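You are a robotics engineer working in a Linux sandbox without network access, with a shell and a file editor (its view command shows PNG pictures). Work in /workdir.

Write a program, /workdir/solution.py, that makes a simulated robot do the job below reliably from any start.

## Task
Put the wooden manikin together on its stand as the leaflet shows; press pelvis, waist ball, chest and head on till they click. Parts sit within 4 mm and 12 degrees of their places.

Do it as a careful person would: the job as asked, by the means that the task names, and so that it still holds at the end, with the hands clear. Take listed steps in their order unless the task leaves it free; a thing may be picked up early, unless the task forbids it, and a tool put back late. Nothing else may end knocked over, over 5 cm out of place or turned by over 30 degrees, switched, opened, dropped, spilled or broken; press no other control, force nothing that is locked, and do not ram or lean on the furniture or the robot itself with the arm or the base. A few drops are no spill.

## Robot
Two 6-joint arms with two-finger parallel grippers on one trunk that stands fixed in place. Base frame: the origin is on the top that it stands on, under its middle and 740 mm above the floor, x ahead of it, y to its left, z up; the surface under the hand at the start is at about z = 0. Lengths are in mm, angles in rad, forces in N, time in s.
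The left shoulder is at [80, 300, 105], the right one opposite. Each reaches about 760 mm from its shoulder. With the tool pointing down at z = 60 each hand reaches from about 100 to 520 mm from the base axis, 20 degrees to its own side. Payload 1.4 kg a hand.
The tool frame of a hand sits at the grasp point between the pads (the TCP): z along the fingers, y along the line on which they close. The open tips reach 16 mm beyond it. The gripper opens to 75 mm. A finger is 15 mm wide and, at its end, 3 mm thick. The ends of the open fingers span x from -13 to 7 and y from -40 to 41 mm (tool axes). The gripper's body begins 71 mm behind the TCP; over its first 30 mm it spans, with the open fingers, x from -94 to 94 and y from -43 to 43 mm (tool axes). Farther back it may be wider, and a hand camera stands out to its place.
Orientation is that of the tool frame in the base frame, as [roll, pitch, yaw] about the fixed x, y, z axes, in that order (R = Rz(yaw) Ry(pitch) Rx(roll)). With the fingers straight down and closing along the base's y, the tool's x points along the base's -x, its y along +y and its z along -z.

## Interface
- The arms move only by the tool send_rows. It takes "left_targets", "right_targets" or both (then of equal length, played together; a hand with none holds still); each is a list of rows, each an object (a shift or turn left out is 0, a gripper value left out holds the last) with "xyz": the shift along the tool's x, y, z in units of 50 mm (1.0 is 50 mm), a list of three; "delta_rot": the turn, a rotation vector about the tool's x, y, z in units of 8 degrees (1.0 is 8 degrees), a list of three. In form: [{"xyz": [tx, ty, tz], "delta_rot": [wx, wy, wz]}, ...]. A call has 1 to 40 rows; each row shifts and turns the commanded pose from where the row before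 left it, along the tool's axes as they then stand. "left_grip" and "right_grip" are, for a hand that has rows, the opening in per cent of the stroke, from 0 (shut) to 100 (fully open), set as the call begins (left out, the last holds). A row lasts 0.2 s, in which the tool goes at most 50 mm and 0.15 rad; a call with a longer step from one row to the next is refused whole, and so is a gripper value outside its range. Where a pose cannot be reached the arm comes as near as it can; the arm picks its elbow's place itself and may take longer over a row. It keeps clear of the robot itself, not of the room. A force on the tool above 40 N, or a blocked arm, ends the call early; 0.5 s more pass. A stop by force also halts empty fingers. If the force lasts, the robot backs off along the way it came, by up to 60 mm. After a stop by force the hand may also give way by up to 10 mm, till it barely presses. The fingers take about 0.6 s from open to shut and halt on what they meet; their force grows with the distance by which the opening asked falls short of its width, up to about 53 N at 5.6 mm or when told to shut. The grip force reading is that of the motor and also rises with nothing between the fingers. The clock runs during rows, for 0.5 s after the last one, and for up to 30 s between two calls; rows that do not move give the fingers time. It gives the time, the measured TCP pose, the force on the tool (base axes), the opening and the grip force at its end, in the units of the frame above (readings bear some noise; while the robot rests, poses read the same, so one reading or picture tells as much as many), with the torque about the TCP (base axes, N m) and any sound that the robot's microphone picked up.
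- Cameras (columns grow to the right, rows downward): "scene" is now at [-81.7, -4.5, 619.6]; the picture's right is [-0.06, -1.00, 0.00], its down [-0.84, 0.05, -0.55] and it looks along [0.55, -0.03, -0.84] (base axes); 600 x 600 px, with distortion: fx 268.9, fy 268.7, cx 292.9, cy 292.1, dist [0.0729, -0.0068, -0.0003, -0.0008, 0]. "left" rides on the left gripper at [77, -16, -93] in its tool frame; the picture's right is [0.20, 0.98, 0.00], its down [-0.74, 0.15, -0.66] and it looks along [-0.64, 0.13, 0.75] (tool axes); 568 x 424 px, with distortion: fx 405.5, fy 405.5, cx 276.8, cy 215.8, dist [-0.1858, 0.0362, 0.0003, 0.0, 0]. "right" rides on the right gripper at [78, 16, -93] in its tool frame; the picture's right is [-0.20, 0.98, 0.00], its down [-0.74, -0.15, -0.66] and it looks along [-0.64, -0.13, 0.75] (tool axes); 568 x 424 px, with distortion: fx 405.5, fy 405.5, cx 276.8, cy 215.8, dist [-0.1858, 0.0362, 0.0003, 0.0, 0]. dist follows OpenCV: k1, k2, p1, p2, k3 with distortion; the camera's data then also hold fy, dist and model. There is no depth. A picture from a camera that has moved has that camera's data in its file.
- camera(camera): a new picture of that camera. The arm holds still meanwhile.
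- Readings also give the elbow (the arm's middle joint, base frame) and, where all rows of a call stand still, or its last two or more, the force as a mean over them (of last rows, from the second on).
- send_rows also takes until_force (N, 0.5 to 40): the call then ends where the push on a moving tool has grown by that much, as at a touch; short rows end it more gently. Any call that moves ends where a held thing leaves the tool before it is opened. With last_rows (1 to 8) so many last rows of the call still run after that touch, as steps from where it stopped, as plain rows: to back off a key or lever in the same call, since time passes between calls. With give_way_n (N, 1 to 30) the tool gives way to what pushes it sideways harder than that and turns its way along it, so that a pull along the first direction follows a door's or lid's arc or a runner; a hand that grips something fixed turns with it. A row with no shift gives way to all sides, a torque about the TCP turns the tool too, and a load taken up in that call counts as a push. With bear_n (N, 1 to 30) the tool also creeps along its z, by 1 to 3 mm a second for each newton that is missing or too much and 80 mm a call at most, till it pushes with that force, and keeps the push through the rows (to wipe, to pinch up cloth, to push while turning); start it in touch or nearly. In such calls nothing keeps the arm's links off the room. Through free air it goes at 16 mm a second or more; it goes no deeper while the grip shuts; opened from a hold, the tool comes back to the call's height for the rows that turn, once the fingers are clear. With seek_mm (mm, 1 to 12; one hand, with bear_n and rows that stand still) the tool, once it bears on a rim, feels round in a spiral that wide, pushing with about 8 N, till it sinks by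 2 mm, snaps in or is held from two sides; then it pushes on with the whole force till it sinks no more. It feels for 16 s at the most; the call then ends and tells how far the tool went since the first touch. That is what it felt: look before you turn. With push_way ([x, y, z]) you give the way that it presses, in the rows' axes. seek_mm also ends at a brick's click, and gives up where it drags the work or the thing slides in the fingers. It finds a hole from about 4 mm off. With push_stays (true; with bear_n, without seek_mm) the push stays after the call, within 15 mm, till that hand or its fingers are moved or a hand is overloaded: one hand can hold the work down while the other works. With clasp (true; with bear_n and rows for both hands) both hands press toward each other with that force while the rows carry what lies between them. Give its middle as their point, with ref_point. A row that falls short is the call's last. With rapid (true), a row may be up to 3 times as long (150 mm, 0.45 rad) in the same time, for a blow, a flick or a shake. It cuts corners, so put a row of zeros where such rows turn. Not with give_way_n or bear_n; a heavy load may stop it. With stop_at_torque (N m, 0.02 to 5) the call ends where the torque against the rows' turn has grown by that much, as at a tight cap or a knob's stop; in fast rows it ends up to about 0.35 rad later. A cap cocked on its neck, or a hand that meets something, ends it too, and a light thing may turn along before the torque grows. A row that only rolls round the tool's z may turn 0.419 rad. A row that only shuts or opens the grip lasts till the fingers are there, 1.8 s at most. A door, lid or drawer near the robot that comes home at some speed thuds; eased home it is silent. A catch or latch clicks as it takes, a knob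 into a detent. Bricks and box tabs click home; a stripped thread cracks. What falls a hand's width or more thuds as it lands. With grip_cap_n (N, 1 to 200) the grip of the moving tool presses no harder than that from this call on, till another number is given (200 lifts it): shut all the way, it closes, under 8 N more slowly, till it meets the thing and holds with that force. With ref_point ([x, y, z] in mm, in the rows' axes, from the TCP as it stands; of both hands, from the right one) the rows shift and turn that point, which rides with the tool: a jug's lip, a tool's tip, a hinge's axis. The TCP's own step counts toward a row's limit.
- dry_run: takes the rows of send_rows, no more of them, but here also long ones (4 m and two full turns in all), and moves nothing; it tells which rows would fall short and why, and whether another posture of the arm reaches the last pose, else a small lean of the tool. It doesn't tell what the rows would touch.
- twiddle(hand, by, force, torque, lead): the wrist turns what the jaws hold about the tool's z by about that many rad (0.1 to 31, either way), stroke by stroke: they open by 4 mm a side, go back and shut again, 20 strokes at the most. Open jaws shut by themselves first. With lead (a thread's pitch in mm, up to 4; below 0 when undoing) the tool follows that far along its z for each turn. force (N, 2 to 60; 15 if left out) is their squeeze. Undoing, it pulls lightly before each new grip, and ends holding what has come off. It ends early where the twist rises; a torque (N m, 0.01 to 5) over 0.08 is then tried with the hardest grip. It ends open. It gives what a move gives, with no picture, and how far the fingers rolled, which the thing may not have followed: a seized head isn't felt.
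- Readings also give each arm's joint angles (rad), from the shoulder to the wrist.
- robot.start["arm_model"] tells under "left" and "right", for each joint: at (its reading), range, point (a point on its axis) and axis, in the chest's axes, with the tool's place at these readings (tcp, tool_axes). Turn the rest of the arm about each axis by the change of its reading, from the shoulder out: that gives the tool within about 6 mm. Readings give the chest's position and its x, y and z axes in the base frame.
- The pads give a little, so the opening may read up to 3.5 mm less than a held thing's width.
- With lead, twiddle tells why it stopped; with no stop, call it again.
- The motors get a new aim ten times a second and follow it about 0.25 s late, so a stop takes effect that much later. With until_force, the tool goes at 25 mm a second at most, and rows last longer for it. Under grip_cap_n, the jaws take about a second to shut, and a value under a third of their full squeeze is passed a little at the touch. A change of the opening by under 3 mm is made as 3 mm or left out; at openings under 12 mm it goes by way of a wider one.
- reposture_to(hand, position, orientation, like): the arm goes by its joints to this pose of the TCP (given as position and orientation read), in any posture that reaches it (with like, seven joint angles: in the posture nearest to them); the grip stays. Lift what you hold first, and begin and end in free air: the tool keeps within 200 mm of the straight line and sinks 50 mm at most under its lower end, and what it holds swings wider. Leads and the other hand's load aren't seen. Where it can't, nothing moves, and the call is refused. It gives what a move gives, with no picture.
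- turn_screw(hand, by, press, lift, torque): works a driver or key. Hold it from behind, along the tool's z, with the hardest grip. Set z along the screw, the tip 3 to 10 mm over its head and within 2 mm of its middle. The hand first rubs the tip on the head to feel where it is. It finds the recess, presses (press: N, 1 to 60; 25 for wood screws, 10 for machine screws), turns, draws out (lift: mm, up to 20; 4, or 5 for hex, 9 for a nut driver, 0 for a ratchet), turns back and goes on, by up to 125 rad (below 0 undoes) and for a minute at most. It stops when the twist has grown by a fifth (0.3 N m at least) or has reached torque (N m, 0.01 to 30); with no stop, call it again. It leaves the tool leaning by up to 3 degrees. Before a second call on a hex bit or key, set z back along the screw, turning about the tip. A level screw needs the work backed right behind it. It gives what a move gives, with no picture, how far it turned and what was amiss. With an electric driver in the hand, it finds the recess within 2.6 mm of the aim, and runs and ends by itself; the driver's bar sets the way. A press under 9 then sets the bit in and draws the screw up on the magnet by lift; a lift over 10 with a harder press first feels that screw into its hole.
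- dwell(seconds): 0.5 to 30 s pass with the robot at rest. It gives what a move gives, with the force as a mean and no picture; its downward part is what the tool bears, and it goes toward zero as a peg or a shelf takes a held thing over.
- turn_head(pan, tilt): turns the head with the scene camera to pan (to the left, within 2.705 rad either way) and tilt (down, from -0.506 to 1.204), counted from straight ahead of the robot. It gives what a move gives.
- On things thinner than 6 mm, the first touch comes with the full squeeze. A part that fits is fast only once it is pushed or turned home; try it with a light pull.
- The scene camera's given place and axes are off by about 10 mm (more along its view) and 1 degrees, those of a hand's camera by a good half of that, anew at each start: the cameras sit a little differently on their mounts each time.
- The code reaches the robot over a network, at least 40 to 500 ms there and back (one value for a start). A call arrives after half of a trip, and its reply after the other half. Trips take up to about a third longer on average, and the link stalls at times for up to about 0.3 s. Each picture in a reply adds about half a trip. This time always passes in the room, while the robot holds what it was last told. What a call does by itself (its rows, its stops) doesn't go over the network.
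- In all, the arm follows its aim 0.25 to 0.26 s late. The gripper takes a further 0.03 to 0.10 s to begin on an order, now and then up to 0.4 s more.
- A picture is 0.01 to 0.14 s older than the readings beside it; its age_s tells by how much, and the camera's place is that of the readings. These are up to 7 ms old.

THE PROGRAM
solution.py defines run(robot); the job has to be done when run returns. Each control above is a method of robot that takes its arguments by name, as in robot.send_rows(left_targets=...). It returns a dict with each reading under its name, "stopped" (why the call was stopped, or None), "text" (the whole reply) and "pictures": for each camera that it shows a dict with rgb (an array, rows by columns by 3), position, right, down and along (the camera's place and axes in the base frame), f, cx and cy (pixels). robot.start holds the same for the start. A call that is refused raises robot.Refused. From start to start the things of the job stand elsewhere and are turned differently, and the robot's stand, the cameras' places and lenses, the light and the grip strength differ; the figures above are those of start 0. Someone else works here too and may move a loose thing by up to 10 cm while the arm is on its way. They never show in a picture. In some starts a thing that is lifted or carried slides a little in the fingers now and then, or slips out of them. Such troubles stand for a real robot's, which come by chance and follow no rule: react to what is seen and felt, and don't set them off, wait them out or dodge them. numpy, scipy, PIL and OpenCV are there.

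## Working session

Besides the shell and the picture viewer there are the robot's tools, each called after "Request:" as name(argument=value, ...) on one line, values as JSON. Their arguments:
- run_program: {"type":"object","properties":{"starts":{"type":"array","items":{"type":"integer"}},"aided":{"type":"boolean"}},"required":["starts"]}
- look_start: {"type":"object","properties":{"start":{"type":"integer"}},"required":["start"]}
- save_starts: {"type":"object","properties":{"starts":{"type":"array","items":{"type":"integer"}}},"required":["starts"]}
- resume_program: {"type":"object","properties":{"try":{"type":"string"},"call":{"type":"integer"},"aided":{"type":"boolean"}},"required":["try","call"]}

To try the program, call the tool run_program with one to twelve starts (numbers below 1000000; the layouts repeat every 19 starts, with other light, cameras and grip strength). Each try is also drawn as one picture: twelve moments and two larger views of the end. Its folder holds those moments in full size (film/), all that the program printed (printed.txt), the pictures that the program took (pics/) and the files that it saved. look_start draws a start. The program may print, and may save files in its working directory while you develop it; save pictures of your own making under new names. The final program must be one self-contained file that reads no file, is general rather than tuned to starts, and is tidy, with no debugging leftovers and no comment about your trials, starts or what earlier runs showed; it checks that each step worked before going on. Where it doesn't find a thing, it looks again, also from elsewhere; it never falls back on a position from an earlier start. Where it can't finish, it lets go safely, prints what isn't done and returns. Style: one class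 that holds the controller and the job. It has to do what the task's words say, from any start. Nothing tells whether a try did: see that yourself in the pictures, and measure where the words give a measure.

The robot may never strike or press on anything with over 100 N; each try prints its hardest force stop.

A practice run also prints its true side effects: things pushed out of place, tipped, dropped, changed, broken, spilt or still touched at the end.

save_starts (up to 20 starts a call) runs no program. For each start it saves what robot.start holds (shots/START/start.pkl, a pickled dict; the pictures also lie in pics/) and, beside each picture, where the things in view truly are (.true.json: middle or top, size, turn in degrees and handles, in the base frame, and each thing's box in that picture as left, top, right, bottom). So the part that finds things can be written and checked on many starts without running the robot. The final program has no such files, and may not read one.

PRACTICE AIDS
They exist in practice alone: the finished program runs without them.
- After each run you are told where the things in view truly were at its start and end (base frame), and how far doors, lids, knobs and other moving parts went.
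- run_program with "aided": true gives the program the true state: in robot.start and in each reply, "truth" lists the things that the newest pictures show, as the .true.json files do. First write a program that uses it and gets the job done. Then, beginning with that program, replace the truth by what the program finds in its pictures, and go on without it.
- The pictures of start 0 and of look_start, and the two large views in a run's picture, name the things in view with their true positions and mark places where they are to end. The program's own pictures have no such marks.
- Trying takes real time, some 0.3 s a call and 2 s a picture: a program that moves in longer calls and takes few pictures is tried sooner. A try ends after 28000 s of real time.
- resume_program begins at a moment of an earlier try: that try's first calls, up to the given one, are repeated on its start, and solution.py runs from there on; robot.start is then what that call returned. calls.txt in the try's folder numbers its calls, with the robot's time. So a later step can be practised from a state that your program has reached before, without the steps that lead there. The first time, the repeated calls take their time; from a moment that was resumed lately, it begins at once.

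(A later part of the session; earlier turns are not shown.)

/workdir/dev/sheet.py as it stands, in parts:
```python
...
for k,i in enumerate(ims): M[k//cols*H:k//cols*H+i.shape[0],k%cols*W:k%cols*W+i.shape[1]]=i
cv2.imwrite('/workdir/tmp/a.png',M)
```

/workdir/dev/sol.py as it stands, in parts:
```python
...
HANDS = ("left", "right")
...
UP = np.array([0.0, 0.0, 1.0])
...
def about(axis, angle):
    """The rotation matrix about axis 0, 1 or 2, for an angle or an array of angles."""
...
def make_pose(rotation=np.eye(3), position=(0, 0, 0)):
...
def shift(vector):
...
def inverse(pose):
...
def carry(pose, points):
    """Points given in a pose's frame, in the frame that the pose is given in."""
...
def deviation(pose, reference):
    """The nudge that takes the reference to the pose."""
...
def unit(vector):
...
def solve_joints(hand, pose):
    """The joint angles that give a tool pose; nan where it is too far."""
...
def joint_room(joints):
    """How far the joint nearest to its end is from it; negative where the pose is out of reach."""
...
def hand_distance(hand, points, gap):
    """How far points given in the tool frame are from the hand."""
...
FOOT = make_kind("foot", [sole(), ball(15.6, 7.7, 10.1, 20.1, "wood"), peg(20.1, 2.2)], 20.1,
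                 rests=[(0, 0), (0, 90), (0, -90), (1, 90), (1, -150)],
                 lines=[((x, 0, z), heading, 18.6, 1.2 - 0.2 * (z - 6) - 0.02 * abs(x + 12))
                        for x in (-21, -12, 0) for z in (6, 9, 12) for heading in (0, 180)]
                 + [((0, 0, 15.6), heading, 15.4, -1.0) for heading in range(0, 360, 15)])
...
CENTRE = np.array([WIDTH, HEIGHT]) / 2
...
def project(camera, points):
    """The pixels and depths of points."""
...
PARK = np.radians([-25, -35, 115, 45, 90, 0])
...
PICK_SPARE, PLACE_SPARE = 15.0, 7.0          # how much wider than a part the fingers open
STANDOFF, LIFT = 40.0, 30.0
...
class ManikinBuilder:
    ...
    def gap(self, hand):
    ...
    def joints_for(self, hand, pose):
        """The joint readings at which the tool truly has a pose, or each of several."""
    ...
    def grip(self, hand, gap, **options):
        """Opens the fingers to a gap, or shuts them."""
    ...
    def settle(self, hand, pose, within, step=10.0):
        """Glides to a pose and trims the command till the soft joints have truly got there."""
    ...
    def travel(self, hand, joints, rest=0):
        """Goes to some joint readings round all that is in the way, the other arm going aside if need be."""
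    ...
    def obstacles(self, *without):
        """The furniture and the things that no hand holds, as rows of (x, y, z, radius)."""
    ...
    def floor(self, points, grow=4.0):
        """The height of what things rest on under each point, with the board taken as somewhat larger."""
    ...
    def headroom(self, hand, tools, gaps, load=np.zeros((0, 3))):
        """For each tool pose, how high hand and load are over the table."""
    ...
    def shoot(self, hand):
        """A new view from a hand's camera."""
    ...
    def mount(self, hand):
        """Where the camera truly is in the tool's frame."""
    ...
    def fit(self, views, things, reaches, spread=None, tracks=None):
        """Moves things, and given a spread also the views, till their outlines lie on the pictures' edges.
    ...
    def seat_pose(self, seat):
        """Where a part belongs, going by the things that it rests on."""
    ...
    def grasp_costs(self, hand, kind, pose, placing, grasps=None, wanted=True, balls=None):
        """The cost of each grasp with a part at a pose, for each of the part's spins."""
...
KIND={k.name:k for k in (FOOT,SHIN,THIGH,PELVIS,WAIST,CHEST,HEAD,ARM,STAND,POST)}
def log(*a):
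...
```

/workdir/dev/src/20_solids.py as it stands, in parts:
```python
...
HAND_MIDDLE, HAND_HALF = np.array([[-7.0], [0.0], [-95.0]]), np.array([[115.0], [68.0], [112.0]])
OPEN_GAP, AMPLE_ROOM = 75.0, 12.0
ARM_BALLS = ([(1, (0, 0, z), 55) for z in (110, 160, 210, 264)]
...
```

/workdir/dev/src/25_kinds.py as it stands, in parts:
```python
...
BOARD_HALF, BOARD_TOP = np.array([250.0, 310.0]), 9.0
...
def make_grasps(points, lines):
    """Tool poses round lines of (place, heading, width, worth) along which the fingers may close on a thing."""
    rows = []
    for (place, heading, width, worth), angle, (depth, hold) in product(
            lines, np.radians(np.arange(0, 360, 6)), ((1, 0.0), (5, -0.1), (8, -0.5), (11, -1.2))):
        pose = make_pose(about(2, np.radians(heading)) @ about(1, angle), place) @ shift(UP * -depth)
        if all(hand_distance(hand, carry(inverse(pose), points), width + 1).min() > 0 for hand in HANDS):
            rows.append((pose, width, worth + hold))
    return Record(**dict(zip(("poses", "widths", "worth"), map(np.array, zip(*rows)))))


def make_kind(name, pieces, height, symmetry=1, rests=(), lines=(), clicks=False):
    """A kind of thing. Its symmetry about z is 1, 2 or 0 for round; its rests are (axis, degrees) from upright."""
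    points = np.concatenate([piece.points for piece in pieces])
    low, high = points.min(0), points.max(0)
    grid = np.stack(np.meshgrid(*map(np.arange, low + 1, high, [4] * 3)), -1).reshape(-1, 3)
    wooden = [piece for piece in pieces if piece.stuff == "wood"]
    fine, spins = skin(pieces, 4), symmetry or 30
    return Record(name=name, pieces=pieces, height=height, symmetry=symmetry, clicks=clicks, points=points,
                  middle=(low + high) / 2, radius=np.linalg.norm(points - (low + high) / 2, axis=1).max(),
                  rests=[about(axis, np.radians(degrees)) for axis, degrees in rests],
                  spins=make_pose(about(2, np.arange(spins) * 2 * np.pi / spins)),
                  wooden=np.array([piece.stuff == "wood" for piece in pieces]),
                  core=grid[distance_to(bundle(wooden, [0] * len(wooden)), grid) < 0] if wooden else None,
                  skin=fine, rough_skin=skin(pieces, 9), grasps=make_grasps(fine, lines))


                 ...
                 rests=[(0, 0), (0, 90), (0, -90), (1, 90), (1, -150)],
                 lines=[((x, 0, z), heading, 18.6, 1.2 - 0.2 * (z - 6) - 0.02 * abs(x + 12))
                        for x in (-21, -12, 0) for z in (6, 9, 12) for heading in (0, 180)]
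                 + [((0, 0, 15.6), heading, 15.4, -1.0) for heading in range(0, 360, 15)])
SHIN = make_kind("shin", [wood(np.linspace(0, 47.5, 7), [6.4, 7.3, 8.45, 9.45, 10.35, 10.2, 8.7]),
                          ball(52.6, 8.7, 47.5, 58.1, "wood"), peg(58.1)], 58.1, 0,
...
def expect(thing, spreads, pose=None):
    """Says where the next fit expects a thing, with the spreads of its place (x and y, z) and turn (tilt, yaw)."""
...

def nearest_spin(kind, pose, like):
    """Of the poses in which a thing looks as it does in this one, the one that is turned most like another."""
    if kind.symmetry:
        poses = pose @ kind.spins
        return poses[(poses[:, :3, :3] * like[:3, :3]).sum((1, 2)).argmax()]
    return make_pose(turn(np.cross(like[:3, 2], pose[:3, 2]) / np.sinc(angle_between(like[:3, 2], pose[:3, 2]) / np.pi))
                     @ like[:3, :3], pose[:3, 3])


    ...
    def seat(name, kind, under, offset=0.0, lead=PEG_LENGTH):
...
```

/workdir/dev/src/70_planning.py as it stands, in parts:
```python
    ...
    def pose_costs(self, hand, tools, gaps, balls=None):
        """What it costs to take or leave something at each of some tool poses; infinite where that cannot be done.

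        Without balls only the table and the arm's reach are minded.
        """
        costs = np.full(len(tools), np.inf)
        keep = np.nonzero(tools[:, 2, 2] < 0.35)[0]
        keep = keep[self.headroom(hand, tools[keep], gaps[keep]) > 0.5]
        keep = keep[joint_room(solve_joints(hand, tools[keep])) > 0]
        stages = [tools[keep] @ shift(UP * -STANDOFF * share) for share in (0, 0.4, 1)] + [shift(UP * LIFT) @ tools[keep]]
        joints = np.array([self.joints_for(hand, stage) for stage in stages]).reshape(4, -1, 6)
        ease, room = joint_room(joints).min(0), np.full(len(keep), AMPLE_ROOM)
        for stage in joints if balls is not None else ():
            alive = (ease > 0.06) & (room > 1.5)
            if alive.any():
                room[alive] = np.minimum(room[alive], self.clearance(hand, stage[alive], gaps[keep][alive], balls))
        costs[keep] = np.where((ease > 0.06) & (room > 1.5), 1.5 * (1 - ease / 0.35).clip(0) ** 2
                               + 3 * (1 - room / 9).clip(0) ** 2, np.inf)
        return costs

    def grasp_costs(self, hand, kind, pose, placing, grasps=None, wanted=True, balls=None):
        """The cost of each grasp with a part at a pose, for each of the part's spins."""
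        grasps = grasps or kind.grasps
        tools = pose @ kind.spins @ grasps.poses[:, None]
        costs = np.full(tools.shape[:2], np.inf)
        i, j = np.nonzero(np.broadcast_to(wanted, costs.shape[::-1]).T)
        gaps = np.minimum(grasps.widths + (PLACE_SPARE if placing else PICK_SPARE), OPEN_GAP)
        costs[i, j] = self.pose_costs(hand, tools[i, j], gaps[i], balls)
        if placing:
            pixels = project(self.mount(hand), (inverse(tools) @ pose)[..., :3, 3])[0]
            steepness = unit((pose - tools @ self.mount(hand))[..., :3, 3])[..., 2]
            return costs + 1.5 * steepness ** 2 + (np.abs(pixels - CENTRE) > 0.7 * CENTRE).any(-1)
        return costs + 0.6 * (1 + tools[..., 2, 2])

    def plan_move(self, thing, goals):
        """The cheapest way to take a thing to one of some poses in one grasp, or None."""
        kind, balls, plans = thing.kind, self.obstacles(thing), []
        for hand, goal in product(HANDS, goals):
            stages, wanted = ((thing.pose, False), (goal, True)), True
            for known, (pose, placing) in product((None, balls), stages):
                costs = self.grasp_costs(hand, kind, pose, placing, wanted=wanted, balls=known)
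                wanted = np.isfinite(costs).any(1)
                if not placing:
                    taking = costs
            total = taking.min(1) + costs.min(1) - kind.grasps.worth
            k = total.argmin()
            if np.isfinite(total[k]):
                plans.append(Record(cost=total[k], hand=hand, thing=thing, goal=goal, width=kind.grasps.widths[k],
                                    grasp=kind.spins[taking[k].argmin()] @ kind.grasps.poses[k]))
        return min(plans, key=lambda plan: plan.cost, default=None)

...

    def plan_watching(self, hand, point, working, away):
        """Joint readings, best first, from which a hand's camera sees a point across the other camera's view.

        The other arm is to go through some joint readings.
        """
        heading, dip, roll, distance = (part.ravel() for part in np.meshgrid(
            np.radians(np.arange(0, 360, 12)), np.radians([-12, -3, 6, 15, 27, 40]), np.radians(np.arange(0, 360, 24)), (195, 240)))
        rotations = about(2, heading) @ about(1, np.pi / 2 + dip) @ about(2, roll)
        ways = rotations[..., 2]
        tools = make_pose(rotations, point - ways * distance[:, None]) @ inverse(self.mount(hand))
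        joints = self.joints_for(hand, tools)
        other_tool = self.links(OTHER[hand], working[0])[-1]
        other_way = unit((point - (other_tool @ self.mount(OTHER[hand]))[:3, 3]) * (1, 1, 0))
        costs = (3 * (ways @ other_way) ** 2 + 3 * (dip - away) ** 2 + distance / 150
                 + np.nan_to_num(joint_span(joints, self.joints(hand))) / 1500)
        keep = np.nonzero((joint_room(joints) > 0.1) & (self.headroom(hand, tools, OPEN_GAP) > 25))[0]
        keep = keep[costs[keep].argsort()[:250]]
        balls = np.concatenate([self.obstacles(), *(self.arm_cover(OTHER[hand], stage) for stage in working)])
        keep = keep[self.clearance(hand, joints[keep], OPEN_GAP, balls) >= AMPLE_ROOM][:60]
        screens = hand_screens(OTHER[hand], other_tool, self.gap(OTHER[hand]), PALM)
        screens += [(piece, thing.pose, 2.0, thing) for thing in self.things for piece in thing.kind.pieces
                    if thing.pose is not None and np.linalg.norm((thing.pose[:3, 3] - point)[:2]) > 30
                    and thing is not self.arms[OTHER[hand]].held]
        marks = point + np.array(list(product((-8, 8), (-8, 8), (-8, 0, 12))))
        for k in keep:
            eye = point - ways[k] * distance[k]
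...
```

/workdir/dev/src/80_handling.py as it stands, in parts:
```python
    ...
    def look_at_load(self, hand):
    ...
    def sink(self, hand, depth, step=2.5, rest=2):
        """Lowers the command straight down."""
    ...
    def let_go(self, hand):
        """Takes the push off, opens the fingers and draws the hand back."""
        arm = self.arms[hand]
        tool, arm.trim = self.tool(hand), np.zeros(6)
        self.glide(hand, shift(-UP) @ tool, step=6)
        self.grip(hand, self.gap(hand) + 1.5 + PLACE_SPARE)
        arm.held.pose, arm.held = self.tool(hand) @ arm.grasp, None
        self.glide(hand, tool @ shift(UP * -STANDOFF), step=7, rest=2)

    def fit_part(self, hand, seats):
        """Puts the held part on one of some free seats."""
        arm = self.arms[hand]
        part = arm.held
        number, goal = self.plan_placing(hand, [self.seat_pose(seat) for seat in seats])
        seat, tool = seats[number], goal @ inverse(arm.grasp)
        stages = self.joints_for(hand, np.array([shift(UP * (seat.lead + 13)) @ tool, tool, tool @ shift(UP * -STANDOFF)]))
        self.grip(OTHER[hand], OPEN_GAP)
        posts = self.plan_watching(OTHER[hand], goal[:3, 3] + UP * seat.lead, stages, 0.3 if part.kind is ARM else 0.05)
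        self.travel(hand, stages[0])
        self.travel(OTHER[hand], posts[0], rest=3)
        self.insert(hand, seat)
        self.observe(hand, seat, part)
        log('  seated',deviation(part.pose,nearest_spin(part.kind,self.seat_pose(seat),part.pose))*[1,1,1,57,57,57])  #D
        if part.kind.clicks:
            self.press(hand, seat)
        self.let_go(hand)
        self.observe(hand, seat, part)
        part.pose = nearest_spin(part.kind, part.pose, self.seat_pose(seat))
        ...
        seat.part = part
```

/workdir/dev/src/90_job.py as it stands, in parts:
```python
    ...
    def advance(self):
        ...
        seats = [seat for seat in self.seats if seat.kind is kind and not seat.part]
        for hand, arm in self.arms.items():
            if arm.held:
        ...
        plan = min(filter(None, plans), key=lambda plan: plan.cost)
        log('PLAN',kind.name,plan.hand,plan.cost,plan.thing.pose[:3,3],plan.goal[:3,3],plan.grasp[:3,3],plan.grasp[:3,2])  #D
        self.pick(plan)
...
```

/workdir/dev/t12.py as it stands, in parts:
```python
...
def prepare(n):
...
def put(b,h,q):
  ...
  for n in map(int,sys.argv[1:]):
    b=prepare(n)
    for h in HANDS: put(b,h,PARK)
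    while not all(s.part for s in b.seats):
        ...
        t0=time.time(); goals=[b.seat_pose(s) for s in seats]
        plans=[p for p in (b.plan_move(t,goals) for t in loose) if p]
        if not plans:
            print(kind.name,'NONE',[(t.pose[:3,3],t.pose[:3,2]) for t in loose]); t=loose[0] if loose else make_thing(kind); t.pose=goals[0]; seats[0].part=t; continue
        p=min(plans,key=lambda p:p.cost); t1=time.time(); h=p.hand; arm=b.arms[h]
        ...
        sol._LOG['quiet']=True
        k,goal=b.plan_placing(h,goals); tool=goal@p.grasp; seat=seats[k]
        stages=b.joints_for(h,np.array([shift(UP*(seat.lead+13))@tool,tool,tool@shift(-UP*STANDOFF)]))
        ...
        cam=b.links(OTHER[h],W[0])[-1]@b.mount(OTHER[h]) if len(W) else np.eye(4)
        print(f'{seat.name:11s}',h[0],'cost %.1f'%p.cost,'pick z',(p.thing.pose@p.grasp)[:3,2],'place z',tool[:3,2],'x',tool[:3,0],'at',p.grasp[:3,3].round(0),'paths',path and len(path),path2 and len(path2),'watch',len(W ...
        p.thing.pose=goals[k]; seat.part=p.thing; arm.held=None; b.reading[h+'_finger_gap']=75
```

```bash
cd /workdir/dev; cat > t13.py <<'E'
from t12 import *
b=prepare(3)
for h in HANDS: put(b,h,PARK)
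feet=[t for t in b.things if t.kind is FOOT]; G=FOOT.grasps
print([t.pose[:3,0] for t in feet])
for h in HANDS:
    for name,pose,pl,balls in [(s.name,b.seat_pose(s),True,b.obstacles()) for s in b.seats[:2]]+[('pick',t.pose,False,b.obstacles(t)) for t in feet]:
        c0=b.grasp_costs(h,FOOT,pose,pl)[:,0]; c=b.grasp_costs(h,FOOT,pose,pl,balls=balls)[:,0]
        print(h,name,np.isfinite(c0).sum(),np.isfinite(c).sum())
        if pl:
            for k in (c-G.worth).argsort()[:6]: print('    ',(c[k]).round(1),G.worth[k].round(1),(G.poses[k]@[0,0,0,1])[:3].round(0),'z',G.poses[k][:3,2],'x',G.poses[k][:3,0],G.widths[k])
E
python3 t13.py
```

```text
[array([ 0.92,  0.39, -0.  ]), array([-0.87, -0.48, -0.01])]
left left foot 379 0
     inf 1.0 [-21.   0.   5.] z [0. 0. 1.] x [1. 0. 0.] 18.6
     inf 0.9 [-21.   0.   1.] z [0. 0. 1.] x [1. 0. 0.] 18.6
     inf 0.5 [-21.   0.  -2.] z [0. 0. 1.] x [1. 0. 0.] 18.6
     inf -0.2 [-21.   0.  -5.] z [0. 0. 1.] x [1. 0. 0.] 18.6
     inf 1.0 [-21.   0.   5.] z [0.1  0.   0.99] x [ 0.99  0.   -0.1 ] 18.6
     inf 0.9 [-22.   0.   1.] z [0.1  0.   0.99] x [ 0.99  0.   -0.1 ] 18.6
left right foot 376 0
     inf 1.0 [-21.   0.   5.] z [0. 0. 1.] x [1. 0. 0.] 18.6
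     inf 0.9 [-21.   0.   1.] z [0. 0. 1.] x [1. 0. 0.] 18.6
     inf 0.5 [-21.   0.  -2.] z [0. 0. 1.] x [1. 0. 0.] 18.6
     inf -0.2 [-21.   0.  -5.] z [0. 0. 1.] x [1. 0. 0.] 18.6
     inf 1.0 [-21.   0.   5.] z [0.1  0.   0.99] x [ 0.99  0.   -0.1 ] 18.6
     inf 0.9 [-22.   0.   1.] z [0.1  0.   0.99] x [ 0.99  0.   -0.1 ] 18.6
left pick 39 21
left pick 194 130
right left foot 438 3
     1.4 -1.4 [-30.   0.  18.] z [ 0.81  0.   -0.59] x [-0.59  0.   -0.81] 18.6
     2.5 -2.2 [-0. -0. 27.] z [ 0.  0. -1.] x [-0.26 -0.97 -0.  ] 15.4
     2.5 -2.2 [-0. -0. 27.] z [ 0.  0. -1.] x [-0.5  -0.87 -0.  ] 15.4
     inf -2.2 [ 1.  0. 27.] z [-0.1  -0.03 -0.99] x [ 0.96  0.26 -0.1 ] 15.4
     inf -2.2 [ 0.  0. 27.] z [-0. -0. -1.] x [ 0.97  0.26 -0.  ] 15.4
     inf -2.2 [-1. -0. 27.] z [ 0.1   0.03 -0.99] x [0.96 0.26 0.1 ] 15.4
right right foot 468 1
     0.6 -2.2 [ 2. -9. 22.] z [-0.21  0.78 -0.59] x [ 0.15 -0.57 -0.81] 15.4
     inf -2.2 [ 1.  0. 27.] z [-0.1  -0.03 -0.99] x [ 0.96  0.26 -0.1 ] 15.4
     inf -2.2 [ 0.  0. 27.] z [-0. -0. -1.] x [ 0.97  0.26 -0.  ] 15.4
     inf -2.2 [-1. -0. 27.] z [ 0.1   0.03 -0.99] x [0.96 0.26 0.1 ] 15.4
     inf -2.2 [ 1.  1. 27.] z [-0.09 -0.05 -0.99] x [ 0.86  0.5  -0.1 ] 15.4
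     inf -2.2 [ 0.  0. 27.] z [-0. -0. -1.] x [ 0.87  0.5  -0.  ] 15.4
right pick 95 62
right pick 41 31
```

```bash
cd /workdir/dev; python3 - <<'E'
p='/workdir/dev/src/25_kinds.py'; s=open(p).read()
a=s.index('    rows = []\n    for (place, heading'); b=s.index('def make_kind')
s=s[:a]+'''    angles, depths = (part.ravel() for part in np.meshgrid(np.radians(np.arange(0, 360, 6)), [1, 5, 8, 11]))
    holds = np.interp(depths, [1, 5, 8, 11], [0, -0.1, -0.5, -1.2])
    poses, widths, worth = [np.zeros((0, 4, 4))], [], []
    for place, heading, width, value in lines:
        frame = make_pose(about(2, np.radians(heading)), place)
        local = carry(inverse(frame), points)
        local = local[(np.abs(local[:, 1]) > width / 2) | (np.linalg.norm(local, axis=1) > 50)]
        tools = make_pose(about(1, angles)) @ shift(np.outer(-depths, UP))
        rooms = hand_distance("left", carry(inverse(tools), local).reshape(-1, 3), width + 1)
        clear = rooms.reshape(len(tools), -1).min(1, initial=1) > 0
        poses.append(frame @ tools[clear])
        widths += [width] * clear.sum()
        worth += list(value + holds[clear])
    return Record(poses=np.concatenate(poses), widths=np.array(widths), worth=np.array(worth))


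'''+s[b:]
a=s.index("                 lines=[((x, 0, z), heading, 18.6"); b=s.index('SHIN = make_kind')
s=s[:a]+'''                 lines=[((x, 0, z), heading + flip, width, value - 0.2 * (z - 6)) for z in (6, 9, 12) for flip in (0, 180)
                        for x, heading, width, value in ((-21, 0, 18.6, 1), (-8, 0, 18.6, 1.2), (-10.8, 90, 45.2, 0.8))]
                 + [((0, 0, z), heading, 4.4, 0.2 - 0.15 * (z - 26)) for z in (26, 29) for heading in range(0, 360, 15)])
'''+s[b:]
open(p,'w').write(s)
p='/workdir/dev/src/70_planning.py'; s=open(p).read()
s=s.replace("        keep = keep[costs[keep].argsort()[:250]]\n","        keep = keep[costs[keep].argsort()[:1200]]\n")
open(p,'w').write(s)
p='/workdir/dev/src/80_handling.py'; s=open(p).read()
s=s.replace("self.grip(hand, self.gap(hand) + 1.5 + PLACE_SPARE)","self.grip(hand, max(self.gap(hand) + 1.5 + PLACE_SPARE, 13))")
open(p,'w').write(s)
E
python3 build.py main; export OMP_NUM_THREADS=1 OPENBLAS_NUM_THREADS=1; time python3 -c "import sol; print([len(k.grasps.poses) for k in sol.KIND.values()])"; (python3 t12.py 3 | head -4) ; python3 t12.py 7 > ../tmp/o1.txt & python3 t12.py 10 > ../tmp/o2.txt; wait; cut -c1-200 ../tmp/o1.txt ../tmp/o2.txt
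```

```text
[5823, 240, 240, 960, 480, 480, 240, 3284, 0, 0]
left foot   r cost 4.8 pick z [-0. -0. -1.] place z [ 0.  0. -1.] x [-0.02 -1.   -0.  ] at [-11.  -0.  23.] paths 2 6 watch 0 [0. 0. 1.] t [1.8 0.  0.7 0.1]
foot NONE [(array([422.2 ,  74.64,   9.53]), array([-0.01, -0.  ,  1.  ]))]
right shin  r cost 0.4 pick z [ 0.73  0.11 -0.67] place z [-0.07  0.74 -0.67] x [ 0.06 -0.67 -0.74] at [-1. -0. 36.] paths 2 4 watch 8 [ 0.72 -0.52 -0.45] t [6.5 0.  0.1 0.2]
left shin   l cost 0.5 pick z [-0.63 -0.4  -0.67] place z [ 0.07 -0.74 -0.67] x [-0.06  0.67 -0.74] at [ 1.  0. 36.] paths 2 6 watch 9 [ 0.78  0.57 -0.26] t [1.8 0.  0.4 0.2]
left foot   l cost 1.1 pick z [ 0.67  0.47 -0.58] place z [-0.01 -0.81 -0.59] x [ 0.01  0.59 -0.81] at [ 0.  6. 34.] paths 2 3 watch 2 [ 0.3   0.92 -0.26] t [0.7 0.  0.1 0.1]
foot NONE [(array([484.24, 203.22,   9.36]), array([ 0.01, -0.01,  1.  ]))]
left shin   l cost 0.3 pick z [ 0.28 -0.76 -0.58] place z [-0.1  -0.8  -0.59] x [ 0.07  0.58 -0.81] at [-0.  1. 36.] paths 2 6 watch 29 [ 0.97  0.21 -0.1 ] t [6.  0.  0.3 0.2]
right shin  r cost 0.4 pick z [ 0.74  0.33 -0.59] place z [-0.07  0.81 -0.59] x [ 0.05 -0.59 -0.81] at [-4. -2. 38.] paths 2 8 watch 18 [ 0.97 -0.   -0.26] t [0.8 0.  0.4 0.2]
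right thigh l cost 0.4 pick z [-0.42 -0.69 -0.58] place z [-0.26 -0.77 -0.59] x [ 0.19  0.56 -0.81] at [ 0.  1. 40.] paths 2 6 watch 60 [0.98 0.   0.21] t [2.6 0.  0.4 0.3]
left thigh  l cost 2.6 pick z [-0.08 -0.38 -0.92] place z [ 0.09 -0.97 -0.21] x [-0.02  0.21 -0.98] at [-10.  -4.  41.] paths 2 4 watch 60 [0.91 0.41 0.05] t [0.3 0.  0.2 0.4]
pelvis      r cost 1.1 pick z [-0.36  0.49 -0.8 ] place z [ 0.01  0.59 -0.81] x [-0.01 -0.81 -0.59] at [ 0.  3. 19.] paths 2 3 watch 53 [ 0.97 -0.21 -0.1 ] t [0.1 0.  0.1 0.3]
waist ball  r cost 1.5 pick z [ 0.67  0.06 -0.74] place z [ 0.08  0.66 -0.74] x [-0.09 -0.74 -0.67] at [-5.  1. 17.] paths 4 4 watch 60 [ 0.97 -0.21 -0.1 ] t [0.9 0.1 0.1 0.3]
chest NONE [(array([ 516.31, -270.77,   24.6 ]), array([ 0.34, -0.94,  0.08]))]
left arm    l cost 2.0 pick z [ 0.25 -0.85 -0.46] place z [ 0.22 -0.89 -0.41] x [-0.1   0.39 -0.91] at [-2. 32.  3.] paths 2 4 watch 60 [ 0.91  0.4  -0.1 ] t [0.3 0.  0.1 0.3]
right arm   r cost 3.0 pick z [ 0.3   0.78 -0.55] place z [ 0.24  0.83 -0.5 ] x [-0.14 -0.48 -0.87] at [ 2. 32.  3.] paths 2 4 watch 60 [ 0.91 -0.4  -0.1 ] t [0.1 0.  0.1 0.3]
head        r cost 0.8 pick z [ 0.31  0.27 -0.91] place z [ 0.66  0.46 -0.59] x [-0.48 -0.34 -0.81] at [-4.  0. 35.] paths 2 4 watch 60 [ 0.5  -0.86  0.05] t [0.2 0.  0.1 0.3]
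left foot   l cost 2.5 pick z [ 0.71  0.39 -0.59] place z [-0.01 -0.81 -0.59] x [ 0.01  0.59 -0.81] at [ 0.  9. 32.] paths 2 3 watch 4 [ 0.3   0.92 -0.26] t [2.1 0.  0.1 0.1]
foot NONE [(array([459.48, 131.34,   9.74]), array([ 0.01, -0.  ,  1.  ]))]
left shin   l cost 0.4 pick z [ 0.59  0.44 -0.67] place z [-0.09 -0.74 -0.67] x [ 0.08  0.66 -0.74] at [-1. -0. 36.] paths 2 3 watch 3 [ 0.5   0.86 -0.1 ] t [3.2 0.  0.1 0.2]
shin NONE [(array([204.25, -30.36,   6.68]), array([-0.89, -0.43,  0.13]))]
right thigh l cost 0.4 pick z [ 0.72  0.36 -0.59] place z [ 0.24 -0.77 -0.59] x [-0.17  0.56 -0.81] at [-1. -0. 40.] paths 2 6 watch 60 [ 0.8   0.58 -0.1 ] t [6.7 0.  0.3 0.4]
left thigh  l cost 0.4 pick z [-0.37 -0.72 -0.59] place z [-0.1  -0.8  -0.59] x [ 0.07  0.58 -0.81] at [ 0.  1. 40.] paths 2 5 watch 60 [ 0.94  0.2  -0.26] t [1.7 0.  0.1 0.4]
pelvis      r cost 0.8 pick z [ 0.02  0.67 -0.74] place z [ 0.01  0.67 -0.74] x [-0.01 -0.74 -0.67] at [ 0.  3. 19.] paths 5 5 watch 60 [ 0.97 -0.21 -0.1 ] t [0.1 0.1 0.1 0.3]
waist ball  r cost 1.5 pick z [ 0.31  0.57 -0.76] place z [ 0.08  0.66 -0.74] x [-0.09 -0.74 -0.67] at [-3. -5. 17.] paths 2 4 watch 60 [ 0.98 -0.21  0.05] t [0.8 0.  0.1 0.3]
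chest NONE [(array([448.51,   1.81,  24.57]), array([0.29, 0.95, 0.1 ]))]
right arm   r cost 2.1 pick z [ 0.31  0.83 -0.46] place z [ 0.25  0.88 -0.41] x [-0.11 -0.39 -0.91] at [ 2. 32.  3.] paths 2 4 watch 60 [ 0.91 -0.4  -0.1 ] t [0.3 0.  0.1 0.2]
left arm    l cost 2.7 pick z [ 0.24 -0.8  -0.55] place z [ 0.21 -0.84 -0.5 ] x [-0.12  0.49 -0.87] at [-2. 32.  3.] paths 2 4 watch 60 [ 0.97  0.21 -0.1 ] t [0.1 0.  0.1 0.3]
head        l cost 0.3 pick z [-0.11 -0.25 -0.96] place z [ 0.29 -0.96  0.  ] x [ 0. -0. -1.] at [-5.  0. 32.] paths 4 5 watch 60 [ 0.8   0.58 -0.1 ] t [0.4 0.1 0.2 0.2]
real	0m2.712s
user	0m2.456s
sys	0m0.244s
```

```bash
cd /workdir/dev; python3 - <<'E'
p='/workdir/dev/src/70_planning.py'; s=open(p).read()
a=s.index('    def plan_move'); b=s.index('    def plan_watching')
s=s[:a]+'''    def plan_move(self, thing, goals, placing, extras=0.0):
        """The cheapest way to take a thing to one of some poses in one grasp, or None. Goals may cost extra."""
        kind, balls = thing.kind, self.obstacles(thing)
        extras, offers, best = np.broadcast_to(extras, len(goals)), [], Record(cost=np.inf)
        taking = {hand: self.grasp_costs(hand, kind, thing.pose, False) for hand in HANDS}
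        checked = {hand: np.zeros(len(kind.grasps.poses), bool) for hand in HANDS}
        for hand, (goal, extra) in product(HANDS, zip(goals, extras)):
            fixed = taking[hand].min(1) - kind.grasps.worth + extra
            rough = fixed + self.grasp_costs(hand, kind, goal, placing, np.isfinite(fixed)).min(1)
            order = rough.argsort()[:np.isfinite(rough).sum()]
            size = 300 // len(kind.spins)
            offers += [(rough[order[k]], hand, goal, extra, order[k:k + size]) for k in range(0, len(order), size)]
        for least, hand, goal, extra, numbers in sorted(offers, key=lambda offer: offer[0]):
            if least > best.cost - 0.3:
                break
            wanted = np.isin(np.arange(len(checked[hand])), numbers) & np.isfinite(taking[hand]).any(1)
            leaving = self.grasp_costs(hand, kind, goal, placing, wanted, balls).min(1)
            new = np.isfinite(leaving) & ~checked[hand]
            taking[hand][new] = self.grasp_costs(hand, kind, thing.pose, False, new, balls)[new]
            checked[hand] |= new
            total = taking[hand].min(1) + leaving - kind.grasps.worth + extra
            k = total.argmin()
            if total[k] < best.cost:
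                best = Record(cost=total[k], hand=hand, thing=thing, goal=goal, width=kind.grasps.widths[k],
                              grasp=kind.spins[taking[hand][k].argmin()] @ kind.grasps.poses[k])
        return best if np.isfinite(best.cost) else None

    def free_spots(self, thing):
        """Places on the table with room round them, before the stand and to either side of it."""
        places = np.mgrid[130:430:10, -270:230:10].reshape(2, -1).T
        balls = self.obstacles(thing)
        balls = balls[balls[:, 2] < 120]
        distance, nearest = cKDTree(balls[:, :2]).query(places)
        on_edge = np.abs((np.abs(places - self.board) - BOARD_HALF).max(1)) < 45
        room = np.minimum(distance - balls[nearest, 3], 85) - 100 * on_edge
        spots = np.array([places[(room - 0.2 * np.linalg.norm(places - wish, axis=1)).argmax()]
                          for wish in ((190, 0), (300, 140), (300, -170))])
        return np.c_[spots, self.floor(spots)]

    def stopovers(self, thing, goals):
        """Poses in which a part could be put down to be taken anew, and what it costs to go on from each to a goal."""
        kind, balls = thing.kind, self.obstacles(thing)
        leaving = {hand: np.min([self.grasp_costs(hand, kind, goal, True, balls=balls).min(1) for goal in goals], 0)
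                   - kind.grasps.worth for hand in HANDS}
        poses, costs = [], []
        for spot, rest in product(self.free_spots(thing), kind.rests):
            upright = rest[2, 2] > 0.99
            for heading in np.radians(np.arange(0, (360, 180, 1)[(1, 2, 0).index(kind.symmetry)] if upright else 360, 20)):
                pose = resting(kind, about(2, heading) @ rest, spot)
                onward = min((leaving[hand] + self.grasp_costs(hand, kind, pose, False, np.isfinite(leaving[hand]),
                                                               balls if upright else None).min(1)).min() for hand in HANDS)
                poses.append(pose)
                costs.append(min(onward, 9 + 2 * self.chance.random()) + 3 * (not upright) + 2 * (1 - rest[2, 2]))
        return poses, np.array(costs)

    def plan_placing(self, hand, goals, placing, extras=0.0):
        """Which of some poses suits the held part as it lies in the fingers: its number and spun form, or None."""
        arm = self.arms[hand]
        kind, balls = arm.held.kind, self.obstacles()
        grasps = Record(poses=inverse(arm.grasp)[None], widths=np.array([self.gap(hand) + 1.5]))
        costs = np.array([self.grasp_costs(hand, kind, goal, placing, balls=balls, grasps=grasps)[0] for goal in goals])
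        costs += np.reshape(extras, (-1, 1))
        number, spin = np.unravel_index(costs.argmin(), costs.shape)
        log('placing costs',costs.min(1)[:4],costs.min())  #D
        return (number, goals[number] @ kind.spins[spin]) if np.isfinite(costs.min()) else None

'''+s[b:]
s=s.replace("def grasp_costs(self, hand, kind, pose, placing, grasps=None, wanted=True, balls=None):","def grasp_costs(self, hand, kind, pose, placing, wanted=True, balls=None, grasps=None):")
a=s.index("        tools = pose @ kind.spins @ grasps.poses[:, None]"); b=s.index("    def plan_move")
s=s[:a]+'''        costs = np.full((len(grasps.poses), len(kind.spins)), np.inf)
        i, j = np.nonzero(np.broadcast_to(wanted, costs.shape[::-1]).T)
        tools = (pose @ kind.spins)[j] @ grasps.poses[i]
        gaps = np.clip(grasps.widths[i] + (PLACE_SPARE if placing else PICK_SPARE), LEAST_GAP, OPEN_GAP)
        costs[i, j] = self.pose_costs(hand, tools, gaps, balls)
        if placing:
            pixels = project(self.mount(hand), (inverse(tools) @ pose)[:, :3, 3])[0]
            steepness = unit((pose - tools @ self.mount(hand))[:, :3, 3])[:, 2]
            costs[i, j] += 1.5 * steepness ** 2 + (np.abs(pixels - CENTRE) > 0.7 * CENTRE).any(1)
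        else:
            costs[i, j] += 0.6 * (1 + tools[:, 2, 2])
        return costs

'''+s[b:]
s=s.replace('''        keep = keep[joint_room(solve_joints(hand, tools[keep])) > 0]
''','')
s=s.replace('''        keep = keep[self.headroom(hand, tools[keep], gaps[keep]) > 0.5]
''','''        keep = keep[joint_room(solve_joints(hand, tools[keep])) > 0]
        keep = keep[self.headroom(hand, tools[keep], gaps[keep]) > 0.5]
        if not len(keep):
            return costs
''')
open(p,'w').write(s)
p='/workdir/dev/src/20_solids.py'; s=open(p).read()
s=s.replace("OPEN_GAP, AMPLE_ROOM = 75.0, 12.0","OPEN_GAP, LEAST_GAP, AMPLE_ROOM = 75.0, 13.0, 12.0")
open(p,'w').write(s)
p='/workdir/dev/src/25_kinds.py'; s=open(p).read()
s=s.replace('''def nearest_spin''','''def resting(kind, rotation, place):
    """The pose of a thing that rests, so turned, on a place."""
    return make_pose(rotation, place - np.r_[(rotation @ kind.middle)[:2], (kind.points @ rotation[2]).min()])


def nearest_spin''')
open(p,'w').write(s)
p='/workdir/dev/src/80_handling.py'; s=open(p).read()
s=s.replace("PLACE_SPARE, 13))","PLACE_SPARE, LEAST_GAP))")
a=s.index('    def fit_part'); b=s.index("        seat, tool = seats[number]")
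s=s[:a]+'''    def put_down(self, hand, pose):
        """Sets the held part down on the table and looks how it has come to rest."""
        arm = self.arms[hand]
        part, tool = arm.held, pose @ inverse(arm.grasp)
        self.travel(hand, self.joints_for(hand, shift(UP * LIFT) @ tool), rest=2)
        self.look_at_load(hand)
        tool = pose @ inverse(arm.grasp)
        self.settle(hand, shift(UP * 5) @ tool, 1.5, step=6)
        self.sink(hand, 9)
        self.let_go(hand)
        view = self.shoot(hand)
        self.fit([view], [expect(part, (3, 1.5, 0.04, 0.1), pose)], [12, 8, 5, 3, 2])
        log('put down',deviation(part.pose,pose)*[1,1,1,57,57,57],part.support); self.snap('put',[view],[part])  #D

    def fit_part(self, hand, seat, goal):
        """Puts the held part on its seat."""
        arm = self.arms[hand]
        part = arm.held
'''+s[b:].replace("seat, tool = seats[number], goal @ inverse(arm.grasp)","tool = goal @ inverse(arm.grasp)")
open(p,'w').write(s)
p='/workdir/dev/src/90_job.py'; s=open(p).read()
a=s.index("        for hand, arm in self.arms.items():"); b=s.index("        log('PLAN'")
s=s[:a]+'''        goals = [self.seat_pose(seat) for seat in seats]
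        for hand, arm in self.arms.items():
            if arm.held:
                found = self.plan_placing(hand, goals, True)
                if found:
                    return self.fit_part(hand, seats[found[0]], found[1])
                poses, costs = self.stopovers(arm.held, goals)
                return self.put_down(hand, self.plan_placing(hand, poses, False, costs)[1])
        loose = [thing for thing in self.things if thing.kind is kind and all(seat.part != thing for seat in self.seats)]
        plans = [self.plan_move(thing, goals, True) for thing in loose]
        if not any(plans):
            poses, costs = self.stopovers(loose[0], goals)
            plans = [self.plan_move(loose[0], poses, False, costs)]
        plan = min(filter(None, plans), key=lambda plan: plan.cost)
'''+s[b:]
open(p,'w').write(s)
s=open('t12.py').read()
s=s.replace("b.plan_move(t,goals)","b.plan_move(t,goals,True)").replace("b.plan_placing(h,goals)","b.plan_placing(h,goals,True)")
s=s.replace("""        if not plans:
""","""        if not plans and loose and tries<4:
            tries+=1; P,C=b.stopovers(loose[0],goals); t1=time.time(); p=b.plan_move(loose[0],P,False,C)
            if p:
                print('   detour',kind.name,p.hand[0],'cost %.1f'%p.cost,loose[0].pose[:3,3].round(0),loose[0].pose[:3,2],'->',p.goal[:3,3].round(0),p.goal[:3,2],p.goal[:3,0],'t %.1f %.1f'%(t1-t0,time.time()-t1)); loose[0].pose=p.goal; continue
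        tries=0
        if not plans:
""").replace("    b=prepare(n)\n","    b=prepare(n); tries=0\n")
s=s.replace("'pick z',(p.thing.pose@p.grasp)[:3,2],","").replace("'x',tool[:3,0],","")
open('t12.py','w').write(s)
E
python3 build.py main; export OMP_NUM_THREADS=1 OPENBLAS_NUM_THREADS=1; python3 t12.py 7 > ../tmp/o1.txt & python3 t12.py 10 > ../tmp/o2.txt; wait; cut -c1-170 ../tmp/o1.txt ../tmp/o2.txt
```

```text
left foot   l cost 1.1 place z [-0.01 -0.81 -0.59] at [ 0.  6. 34.] paths 2 3 watch 2 [ 0.3   0.92 -0.26] t [0.2 0.  0.1 0.1]
   detour foot l cost 3.6 [484. 203.   9.] [ 0.01 -0.01  1.  ] -> [305. 131.   9.] [0. 0. 1.] [ 0.5  -0.87  0.  ] t 1.5 0.9
right foot  r cost 1.4 place z [ 0.22  0.78 -0.59] at [-2. -9. 32.] paths 3 8 watch 1 [ 0.72 -0.52 -0.45] t [0.2 0.1 0.4 0.1]
left shin   l cost 0.3 place z [-0.1  -0.8  -0.59] at [-0.  1. 36.] paths 2 7 watch 29 [ 0.97  0.21 -0.1 ] t [0.5 0.  0.3 0.2]
right shin  r cost 0.4 place z [-0.07  0.81 -0.59] at [-4. -2. 38.] paths 2 6 watch 18 [ 0.97 -0.   -0.26] t [0.2 0.  0.6 0.2]
right thigh l cost 0.4 place z [-0.26 -0.77 -0.59] at [ 0.  1. 40.] paths 2 4 watch 60 [0.98 0.   0.21] t [1.  0.  0.2 0.3]
left thigh  l cost 2.6 place z [ 0.09 -0.97 -0.21] at [-10.  -4.  41.] paths 2 4 watch 60 [0.91 0.41 0.05] t [0.5 0.  0.1 0.4]
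pelvis      r cost 1.1 place z [ 0.01  0.59 -0.81] at [ 0.  3. 19.] paths 2 3 watch 53 [ 0.97 -0.21 -0.1 ] t [0.1 0.  0.1 0.3]
waist ball  r cost 1.5 place z [ 0.08  0.66 -0.74] at [-5.  1. 17.] paths 4 5 watch 60 [ 0.97 -0.21 -0.1 ] t [0.6 0.2 0.1 0.3]
chest NONE [(array([ 516.31, -270.77,   24.6 ]), array([ 0.34, -0.94,  0.08]))]
left arm    l cost 2.0 place z [ 0.22 -0.89 -0.41] at [-2. 32.  3.] paths 2 4 watch 60 [ 0.91  0.4  -0.1 ] t [0.2 0.  0.1 0.3]
right arm   r cost 3.0 place z [ 0.24  0.83 -0.5 ] at [ 2. 32.  3.] paths 2 4 watch 60 [ 0.91 -0.4  -0.1 ] t [0.1 0.  0.1 0.3]
head        r cost 0.8 place z [ 0.66  0.46 -0.59] at [-4.  0. 35.] paths 2 5 watch 60 [ 0.5  -0.86  0.05] t [0.1 0.  0.2 0.3]
left foot   l cost 2.5 place z [-0.01 -0.81 -0.59] at [ 0.  9. 32.] paths 2 3 watch 4 [ 0.3   0.92 -0.26] t [0.8 0.  0.1 0.1]
   detour foot l cost 2.4 [459. 131.  10.] [ 0.01 -0.    1.  ] -> [ 270. -214.    9.] [0. 0. 1.] [ 0.94 -0.34  0.  ] t 1.9 1.1
right foot  r cost 1.5 place z [ 0.22  0.78 -0.59] at [-2. -9. 32.] paths 2 3 watch 0 [0. 0. 1.] t [0.3 0.  0.1 0.1]
left shin   l cost 0.4 place z [-0.09 -0.74 -0.67] at [-1. -0. 36.] paths 2 3 watch 3 [ 0.5   0.86 -0.1 ] t [0.5 0.  0.1 0.2]
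shin NONE [(array([204.25, -30.36,   6.68]), array([-0.89, -0.43,  0.13]))]
right thigh l cost 0.4 place z [ 0.24 -0.77 -0.59] at [-1. -0. 40.] paths 2 5 watch 60 [ 0.8   0.58 -0.1 ] t [0.6 0.  0.3 0.4]
left thigh  l cost 0.4 place z [-0.1  -0.8  -0.59] at [ 0.  1. 40.] paths 2 5 watch 60 [ 0.94  0.2  -0.26] t [0.3 0.  0.1 0.4]
pelvis      r cost 0.8 place z [ 0.01  0.67 -0.74] at [ 0.  3. 19.] paths 3 4 watch 60 [ 0.97 -0.21 -0.1 ] t [0.1 0.1 0.1 0.3]
waist ball  r cost 1.5 place z [ 0.08  0.66 -0.74] at [-3. -5. 17.] paths 2 4 watch 60 [ 0.98 -0.21  0.05] t [0.4 0.  0.1 0.3]
chest NONE [(array([448.51,   1.81,  24.57]), array([0.29, 0.95, 0.1 ]))]
right arm   r cost 2.1 place z [ 0.25  0.88 -0.41] at [ 2. 32.  3.] paths 2 4 watch 60 [ 0.91 -0.4  -0.1 ] t [0.2 0.  0.1 0.2]
left arm    l cost 2.7 place z [ 0.21 -0.84 -0.5 ] at [-2. 32.  3.] paths 2 4 watch 60 [ 0.97  0.21 -0.1 ] t [0.1 0.  0.1 0.3]
head        l cost 0.3 place z [ 0.29 -0.96  0.  ] at [-5.  0. 32.] paths 5 4 watch 60 [ 0.8   0.58 -0.1 ] t [0.2 0.2 0.2 0.3]
```

```bash
cd /workdir/dev; python3 build.py main; cat > mon.sh <<'E'
for i in $(seq 1 12); do sleep 20; ps -eo rss,pcpu,cmd --sort=-rss | head -4 | cut -c1-150; echo; done > /workdir/tmp/mon.txt
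E
nohup bash mon.sh >/dev/null 2>&1 &
```

```text
(no output)
```

Request:
run_program(starts=[0])

```text
start 0: the program ran to its end; ended at 166 s after 71 calls; force stops 0; side effects: mk foot0 is still touched; picture: runs/012_start0/film.png
truly, at the start (base frame, mm): manikin foot middle [224.0, 218.0, 25.0], turned 157.0 degrees; manikin shin middle [381.0, 49.0, 44.0], turned -43.0 degrees; manikin thigh middle [231.0, 35.0, 46.0], turned -99.0 degrees; manikin foot middle [468.0, 127.0, 25.0], turned -140.0 degrees; manikin shin middle [215.0, 95.0, 44.0], turned -165.0 degrees; manikin thigh middle [221.0, -139.0, 46.0], turned 63.0 degrees; manikin arm middle [425.0, 211.0, 88.0], turned 90.0 degrees; manikin arm middle [425.0, -281.0, 88.0], turned -90.0 degrees; manikin pelvis middle [148.0, -69.0, 21.0], turned -13.0 degrees; manikin waist ball middle [307.0, -177.0, 26.0], turned -152.0 degrees; manikin chest middle [440.0, -23.0, 27.0], turned 173.0 degrees; manikin head middle [196.0, -292.0, 17.0], turned -118.0 degrees; folded orange t-shirt middle [335.0, 432.0, 31.0], turned -89.0 degrees; folded orange t-shirt middle [343.0, 437.0, 10.0], turned -91.0 degrees; blue towel middle [329.0, -541.0, 27.0], its own corners [[376.0, -579.0, 7.0], [429.0, -474.0, 9.0], [271.0, -449.0, 7.0], [244.0, -633.0, 50.0]], 24% lying open; white tray middle [370.0, -540.0, 13.0], turned -90.0 degrees
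truly, at the end (base frame, mm): manikin foot middle [325.0, -18.0, 63.0], turned -87.0 degrees; manikin thigh middle [231.0, 35.0, 46.0], turned -99.0 degrees; manikin foot middle [468.0, 127.0, 25.0], turned -140.0 degrees; manikin shin middle [215.0, 95.0, 44.0], turned -165.0 degrees; manikin thigh middle [221.0, -139.0, 46.0], turned 63.0 degrees; manikin arm middle [425.0, 211.0, 88.0], turned 90.0 degrees; manikin arm middle [425.0, -281.0, 88.0], turned -90.0 degrees; manikin pelvis middle [148.0, -69.0, 21.0], turned -13.0 degrees; manikin chest middle [440.0, -23.0, 27.0], turned 173.0 degrees; manikin head middle [196.0, -292.0, 17.0], turned -118.0 degrees; manikin stand middle [335.0, -40.0, 94.0], turned -90.0 degrees; manikin kit board middle [460.0, -40.0, 72.0], turned -90.0 degrees; blue towel middle [329.0, -541.0, 27.0], its own corners [[376.0, -579.0, 7.0], [429.0, -474.0, 9.0], [271.0, -449.0, 7.0], [244.0, -633.0, 50.0]], 24% lying open; manikin leaflet middle [607.0, -40.0, 142.0], turned -90.0 degrees; white tray middle [370.0, -540.0, 13.0], turned -90.0 degrees; orange painting t-shirt middle [621.0, -530.0, 35.0], its own corners (two of the hem, then the upper outer ends) [[702.0, -535.0, 2.0], [626.0, -553.0, 1.0], [605.0, -432.0, 1.0], [682.0, -603.0, 3.0]], the middle of its top edge [529.0, -477.0, 2.0], 17% lying open
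3, in build
    self.advance()
    ~~~~~~~~~~~~^^
  File "solution.py", line 1536, in advance
    return self.fit_part(hand, seats[found[0]], found[1])
           ~~~~~~~~~~~~~^^^^^^^^^^^^^^^^^^^^^^^^^^^^^^^^^
  File "solution.py", line 1503, in fit_part
    self.travel(OTHER[hand], posts[0], rest=3)
                             ~~~~~^^^
IndexError: index 0 is out of bounds for axis 0 with size 0
```

```bash
cd /workdir/runs/012_start0; ls; tail -n +38 log.txt | grep -v "^ *File\|^    " | cut -c1-230 | head -40; tail -12 ../../tmp/mon.txt; cat > /workdir/dev/pics.py <<'E'
"""python3 pics.py run first last [cols] -> tmp/a.png of the snaps"""
import sys,glob,cv2,numpy as np,os
run=glob.glob(f'/workdir/runs/{sys.argv[1]}*')[0]; a,b=int(sys.argv[2]),int(sys.argv[3]); cols=int(sys.argv[4]) if len(sys.argv)>4 else 4
T=[]
for f in sorted(glob.glob(run+'/s_*.jpg')):
    n=os.path.basename(f)
    if a<=int(n[2:6])<=b:
        im=cv2.imread(f)
        for k in range(im.shape[1]//400):
            t=im[:,k*400:k*400+400].copy(); cv2.putText(t,n[2:-4],(3,14),0,.5,(0,0,255),1); T.append(t)
T=T[:cols*3]
T+=[T[0]*0]*(-len(T)%cols)
cv2.imwrite('/workdir/tmp/a.png',np.vstack([np.hstack(T[i:i+cols]) for i in range(0,len(T),cols)]))
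E
python3 /workdir/dev/pics.py 012_start0 0 999 2
```

```text
calls.txt
ck_0056.pkl
ck_0068.pkl
film
film.png
log.txt
pics
printed.txt
s_0059_pre.jpg
s_0068_held.jpg
solution.py
v_0059_pre.pkl
v_0068_held.pkl
v_survey.pkl
[56 100s]   blob [229.  27.] 8.26 thigh 0.76 218
[56 100s]   blob [ 217. -147.] 8.12 thigh 0.77 280
[56 101s]   blob [157. -75.] 8.1 pelvis 0.89 413
[56 102s]   blob [ 184. -291.] 6.17 head 0.91 224
[56 102s]   blob [382.  39.] 6.17 shin 0.6 259
[56 103s]   blob [217.  87.] 5.79 shin 0.76 222
[56 103s]   blob [ 301. -183.] 4.11 waist ball 0.78 232
[56 104s]   blob [466. 117.] 3.03 foot 0.63 250
[56 104s]   blob [ 529. -207.] 3.02 foot 0.06 192
[56 105s]   blob [226. 201.] 2.49 foot 0.69 231
[56 105s] CHECKPOINT 56 112.4
[56 105s] PLAN foot left 3.66 [223.91 201.92   9.63] [333.62 -29.9   26.78] [-7.9  -2.12 36.36] [ 0.72  0.19 -0.67]
[57 116s]   mv l 1 {'left_grip': 100.0} at [310.7 409.2 255.2] lag [ 0.7 -0.3 -2.1] F [0.4, -0.4, -0.6] gap 75.0 0.0  
[58 120s]   mv l 22  at [231.5 238.9  75.6] lag [ 0.7 -0.1  2.7] F [-0.5, -0.9, 2.9] gap 75.0 0.1  
[59 121s] close look foot [ 0.2   0.47  0.79 -1.02  0.45  0.51] 0.68
[60 123s]   mv l 1 {'left_grip': np.float64(25.9)} at [231.9 238.5  76.1] lag [ 1.2 -0.4  3.1] F [0.1, -0.4, 1.1] gap 19.2 0.0  
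[61 125s]   mv l 2  at [228.8 223.9  68.3] lag [ 0.4 -2.1  8.6] F [-0.7, 1.4, 4.7] gap 19.2 0.1  
[62 127s]   mv l 5  at [229.3 213.3  57.5] lag [ 3.5  2.1 11. ] F [2.1, 3.0, 8.5] gap 19.2 0.0  ['the left forearm leant on something, up to 4 N']
[63 129s]   mv l 2  at [224.9 207.4  53.4] lag [ 1.5 -1.9  9.4] F [1.7, 0.7, 7.7] gap 19.5 0.6  
[64 130s]   mv l 2  at [224.9 207.6  53.6] lag [ 0.7 -3.8 12. ] F [-1.0, -2.4, 9.6] gap 19.5 0.8  
[65 131s]   mv l 2  at [225.2 208.1  54. ] lag [ 0.2 -5.4 15. ] F [-1.7, -5.4, 9.9] gap 19.2 0.0  ['the left forearm leant on something, up to 5 N']
[66 136s]   mv l 1 {'left_grip': 0.0, 'grip_cap_n': 30.0} at [226.6 208.8  53. ] lag [ 1.6 -4.7 13.9] F [-0.9, -4.8, 8.1] gap 3.8 33.1  ['the left forearm leant on something, up to 5 N']
[67 140s]   mv l 7  at [225.7 214.2  67.8] lag [-0.6 -1.5  1.1] F [-0.4, 1.5, -1.8] gap 3.8 33.5  
[68 141s] in hand [ 0.5  -0.14 -0.04 -0.29 -0.42 -2.34] 0.66
[68 141s] CHECKPOINT 68 147.5
[68 141s] placing costs [2.11  inf] 2.11
[69 143s]   mv r 1 {'right_grip': 100.0} at [ 295.9 -419.3  238. ] lag [ 0.5 -0.1 -0.6] F [0.3, 0.6, -0.4] gap 75.0 0.1  
[69 143s] watch 0 [] [] [ 0.88 -0.47 -0.  ]
[70 158s]   mv l 40  at [ 27.3 103.  380.3] lag [-1.1  0.9  1.2] F [2.8, 0.7, 3.0] gap 3.8 32.7  
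[71 165s]   mv l 30  at [329.  -28.6  91.1] lag [0.9 2.  0.5] F [0.9, -5.6, -0.9] gap 3.8 32.3  
[71 165s] Traceback (most recent call last):
IndexError: index 0 is out of bounds for axis 0 with size 0


  RSS %CPU CMD

  RSS %CPU CMD
14108  0.1 /process_api --firecracker-init --addr 0.0.0.0:2024 --max-ws-buffer-size 32768 --block-local-connections --log-vsock-port 5002 --control-vs
```

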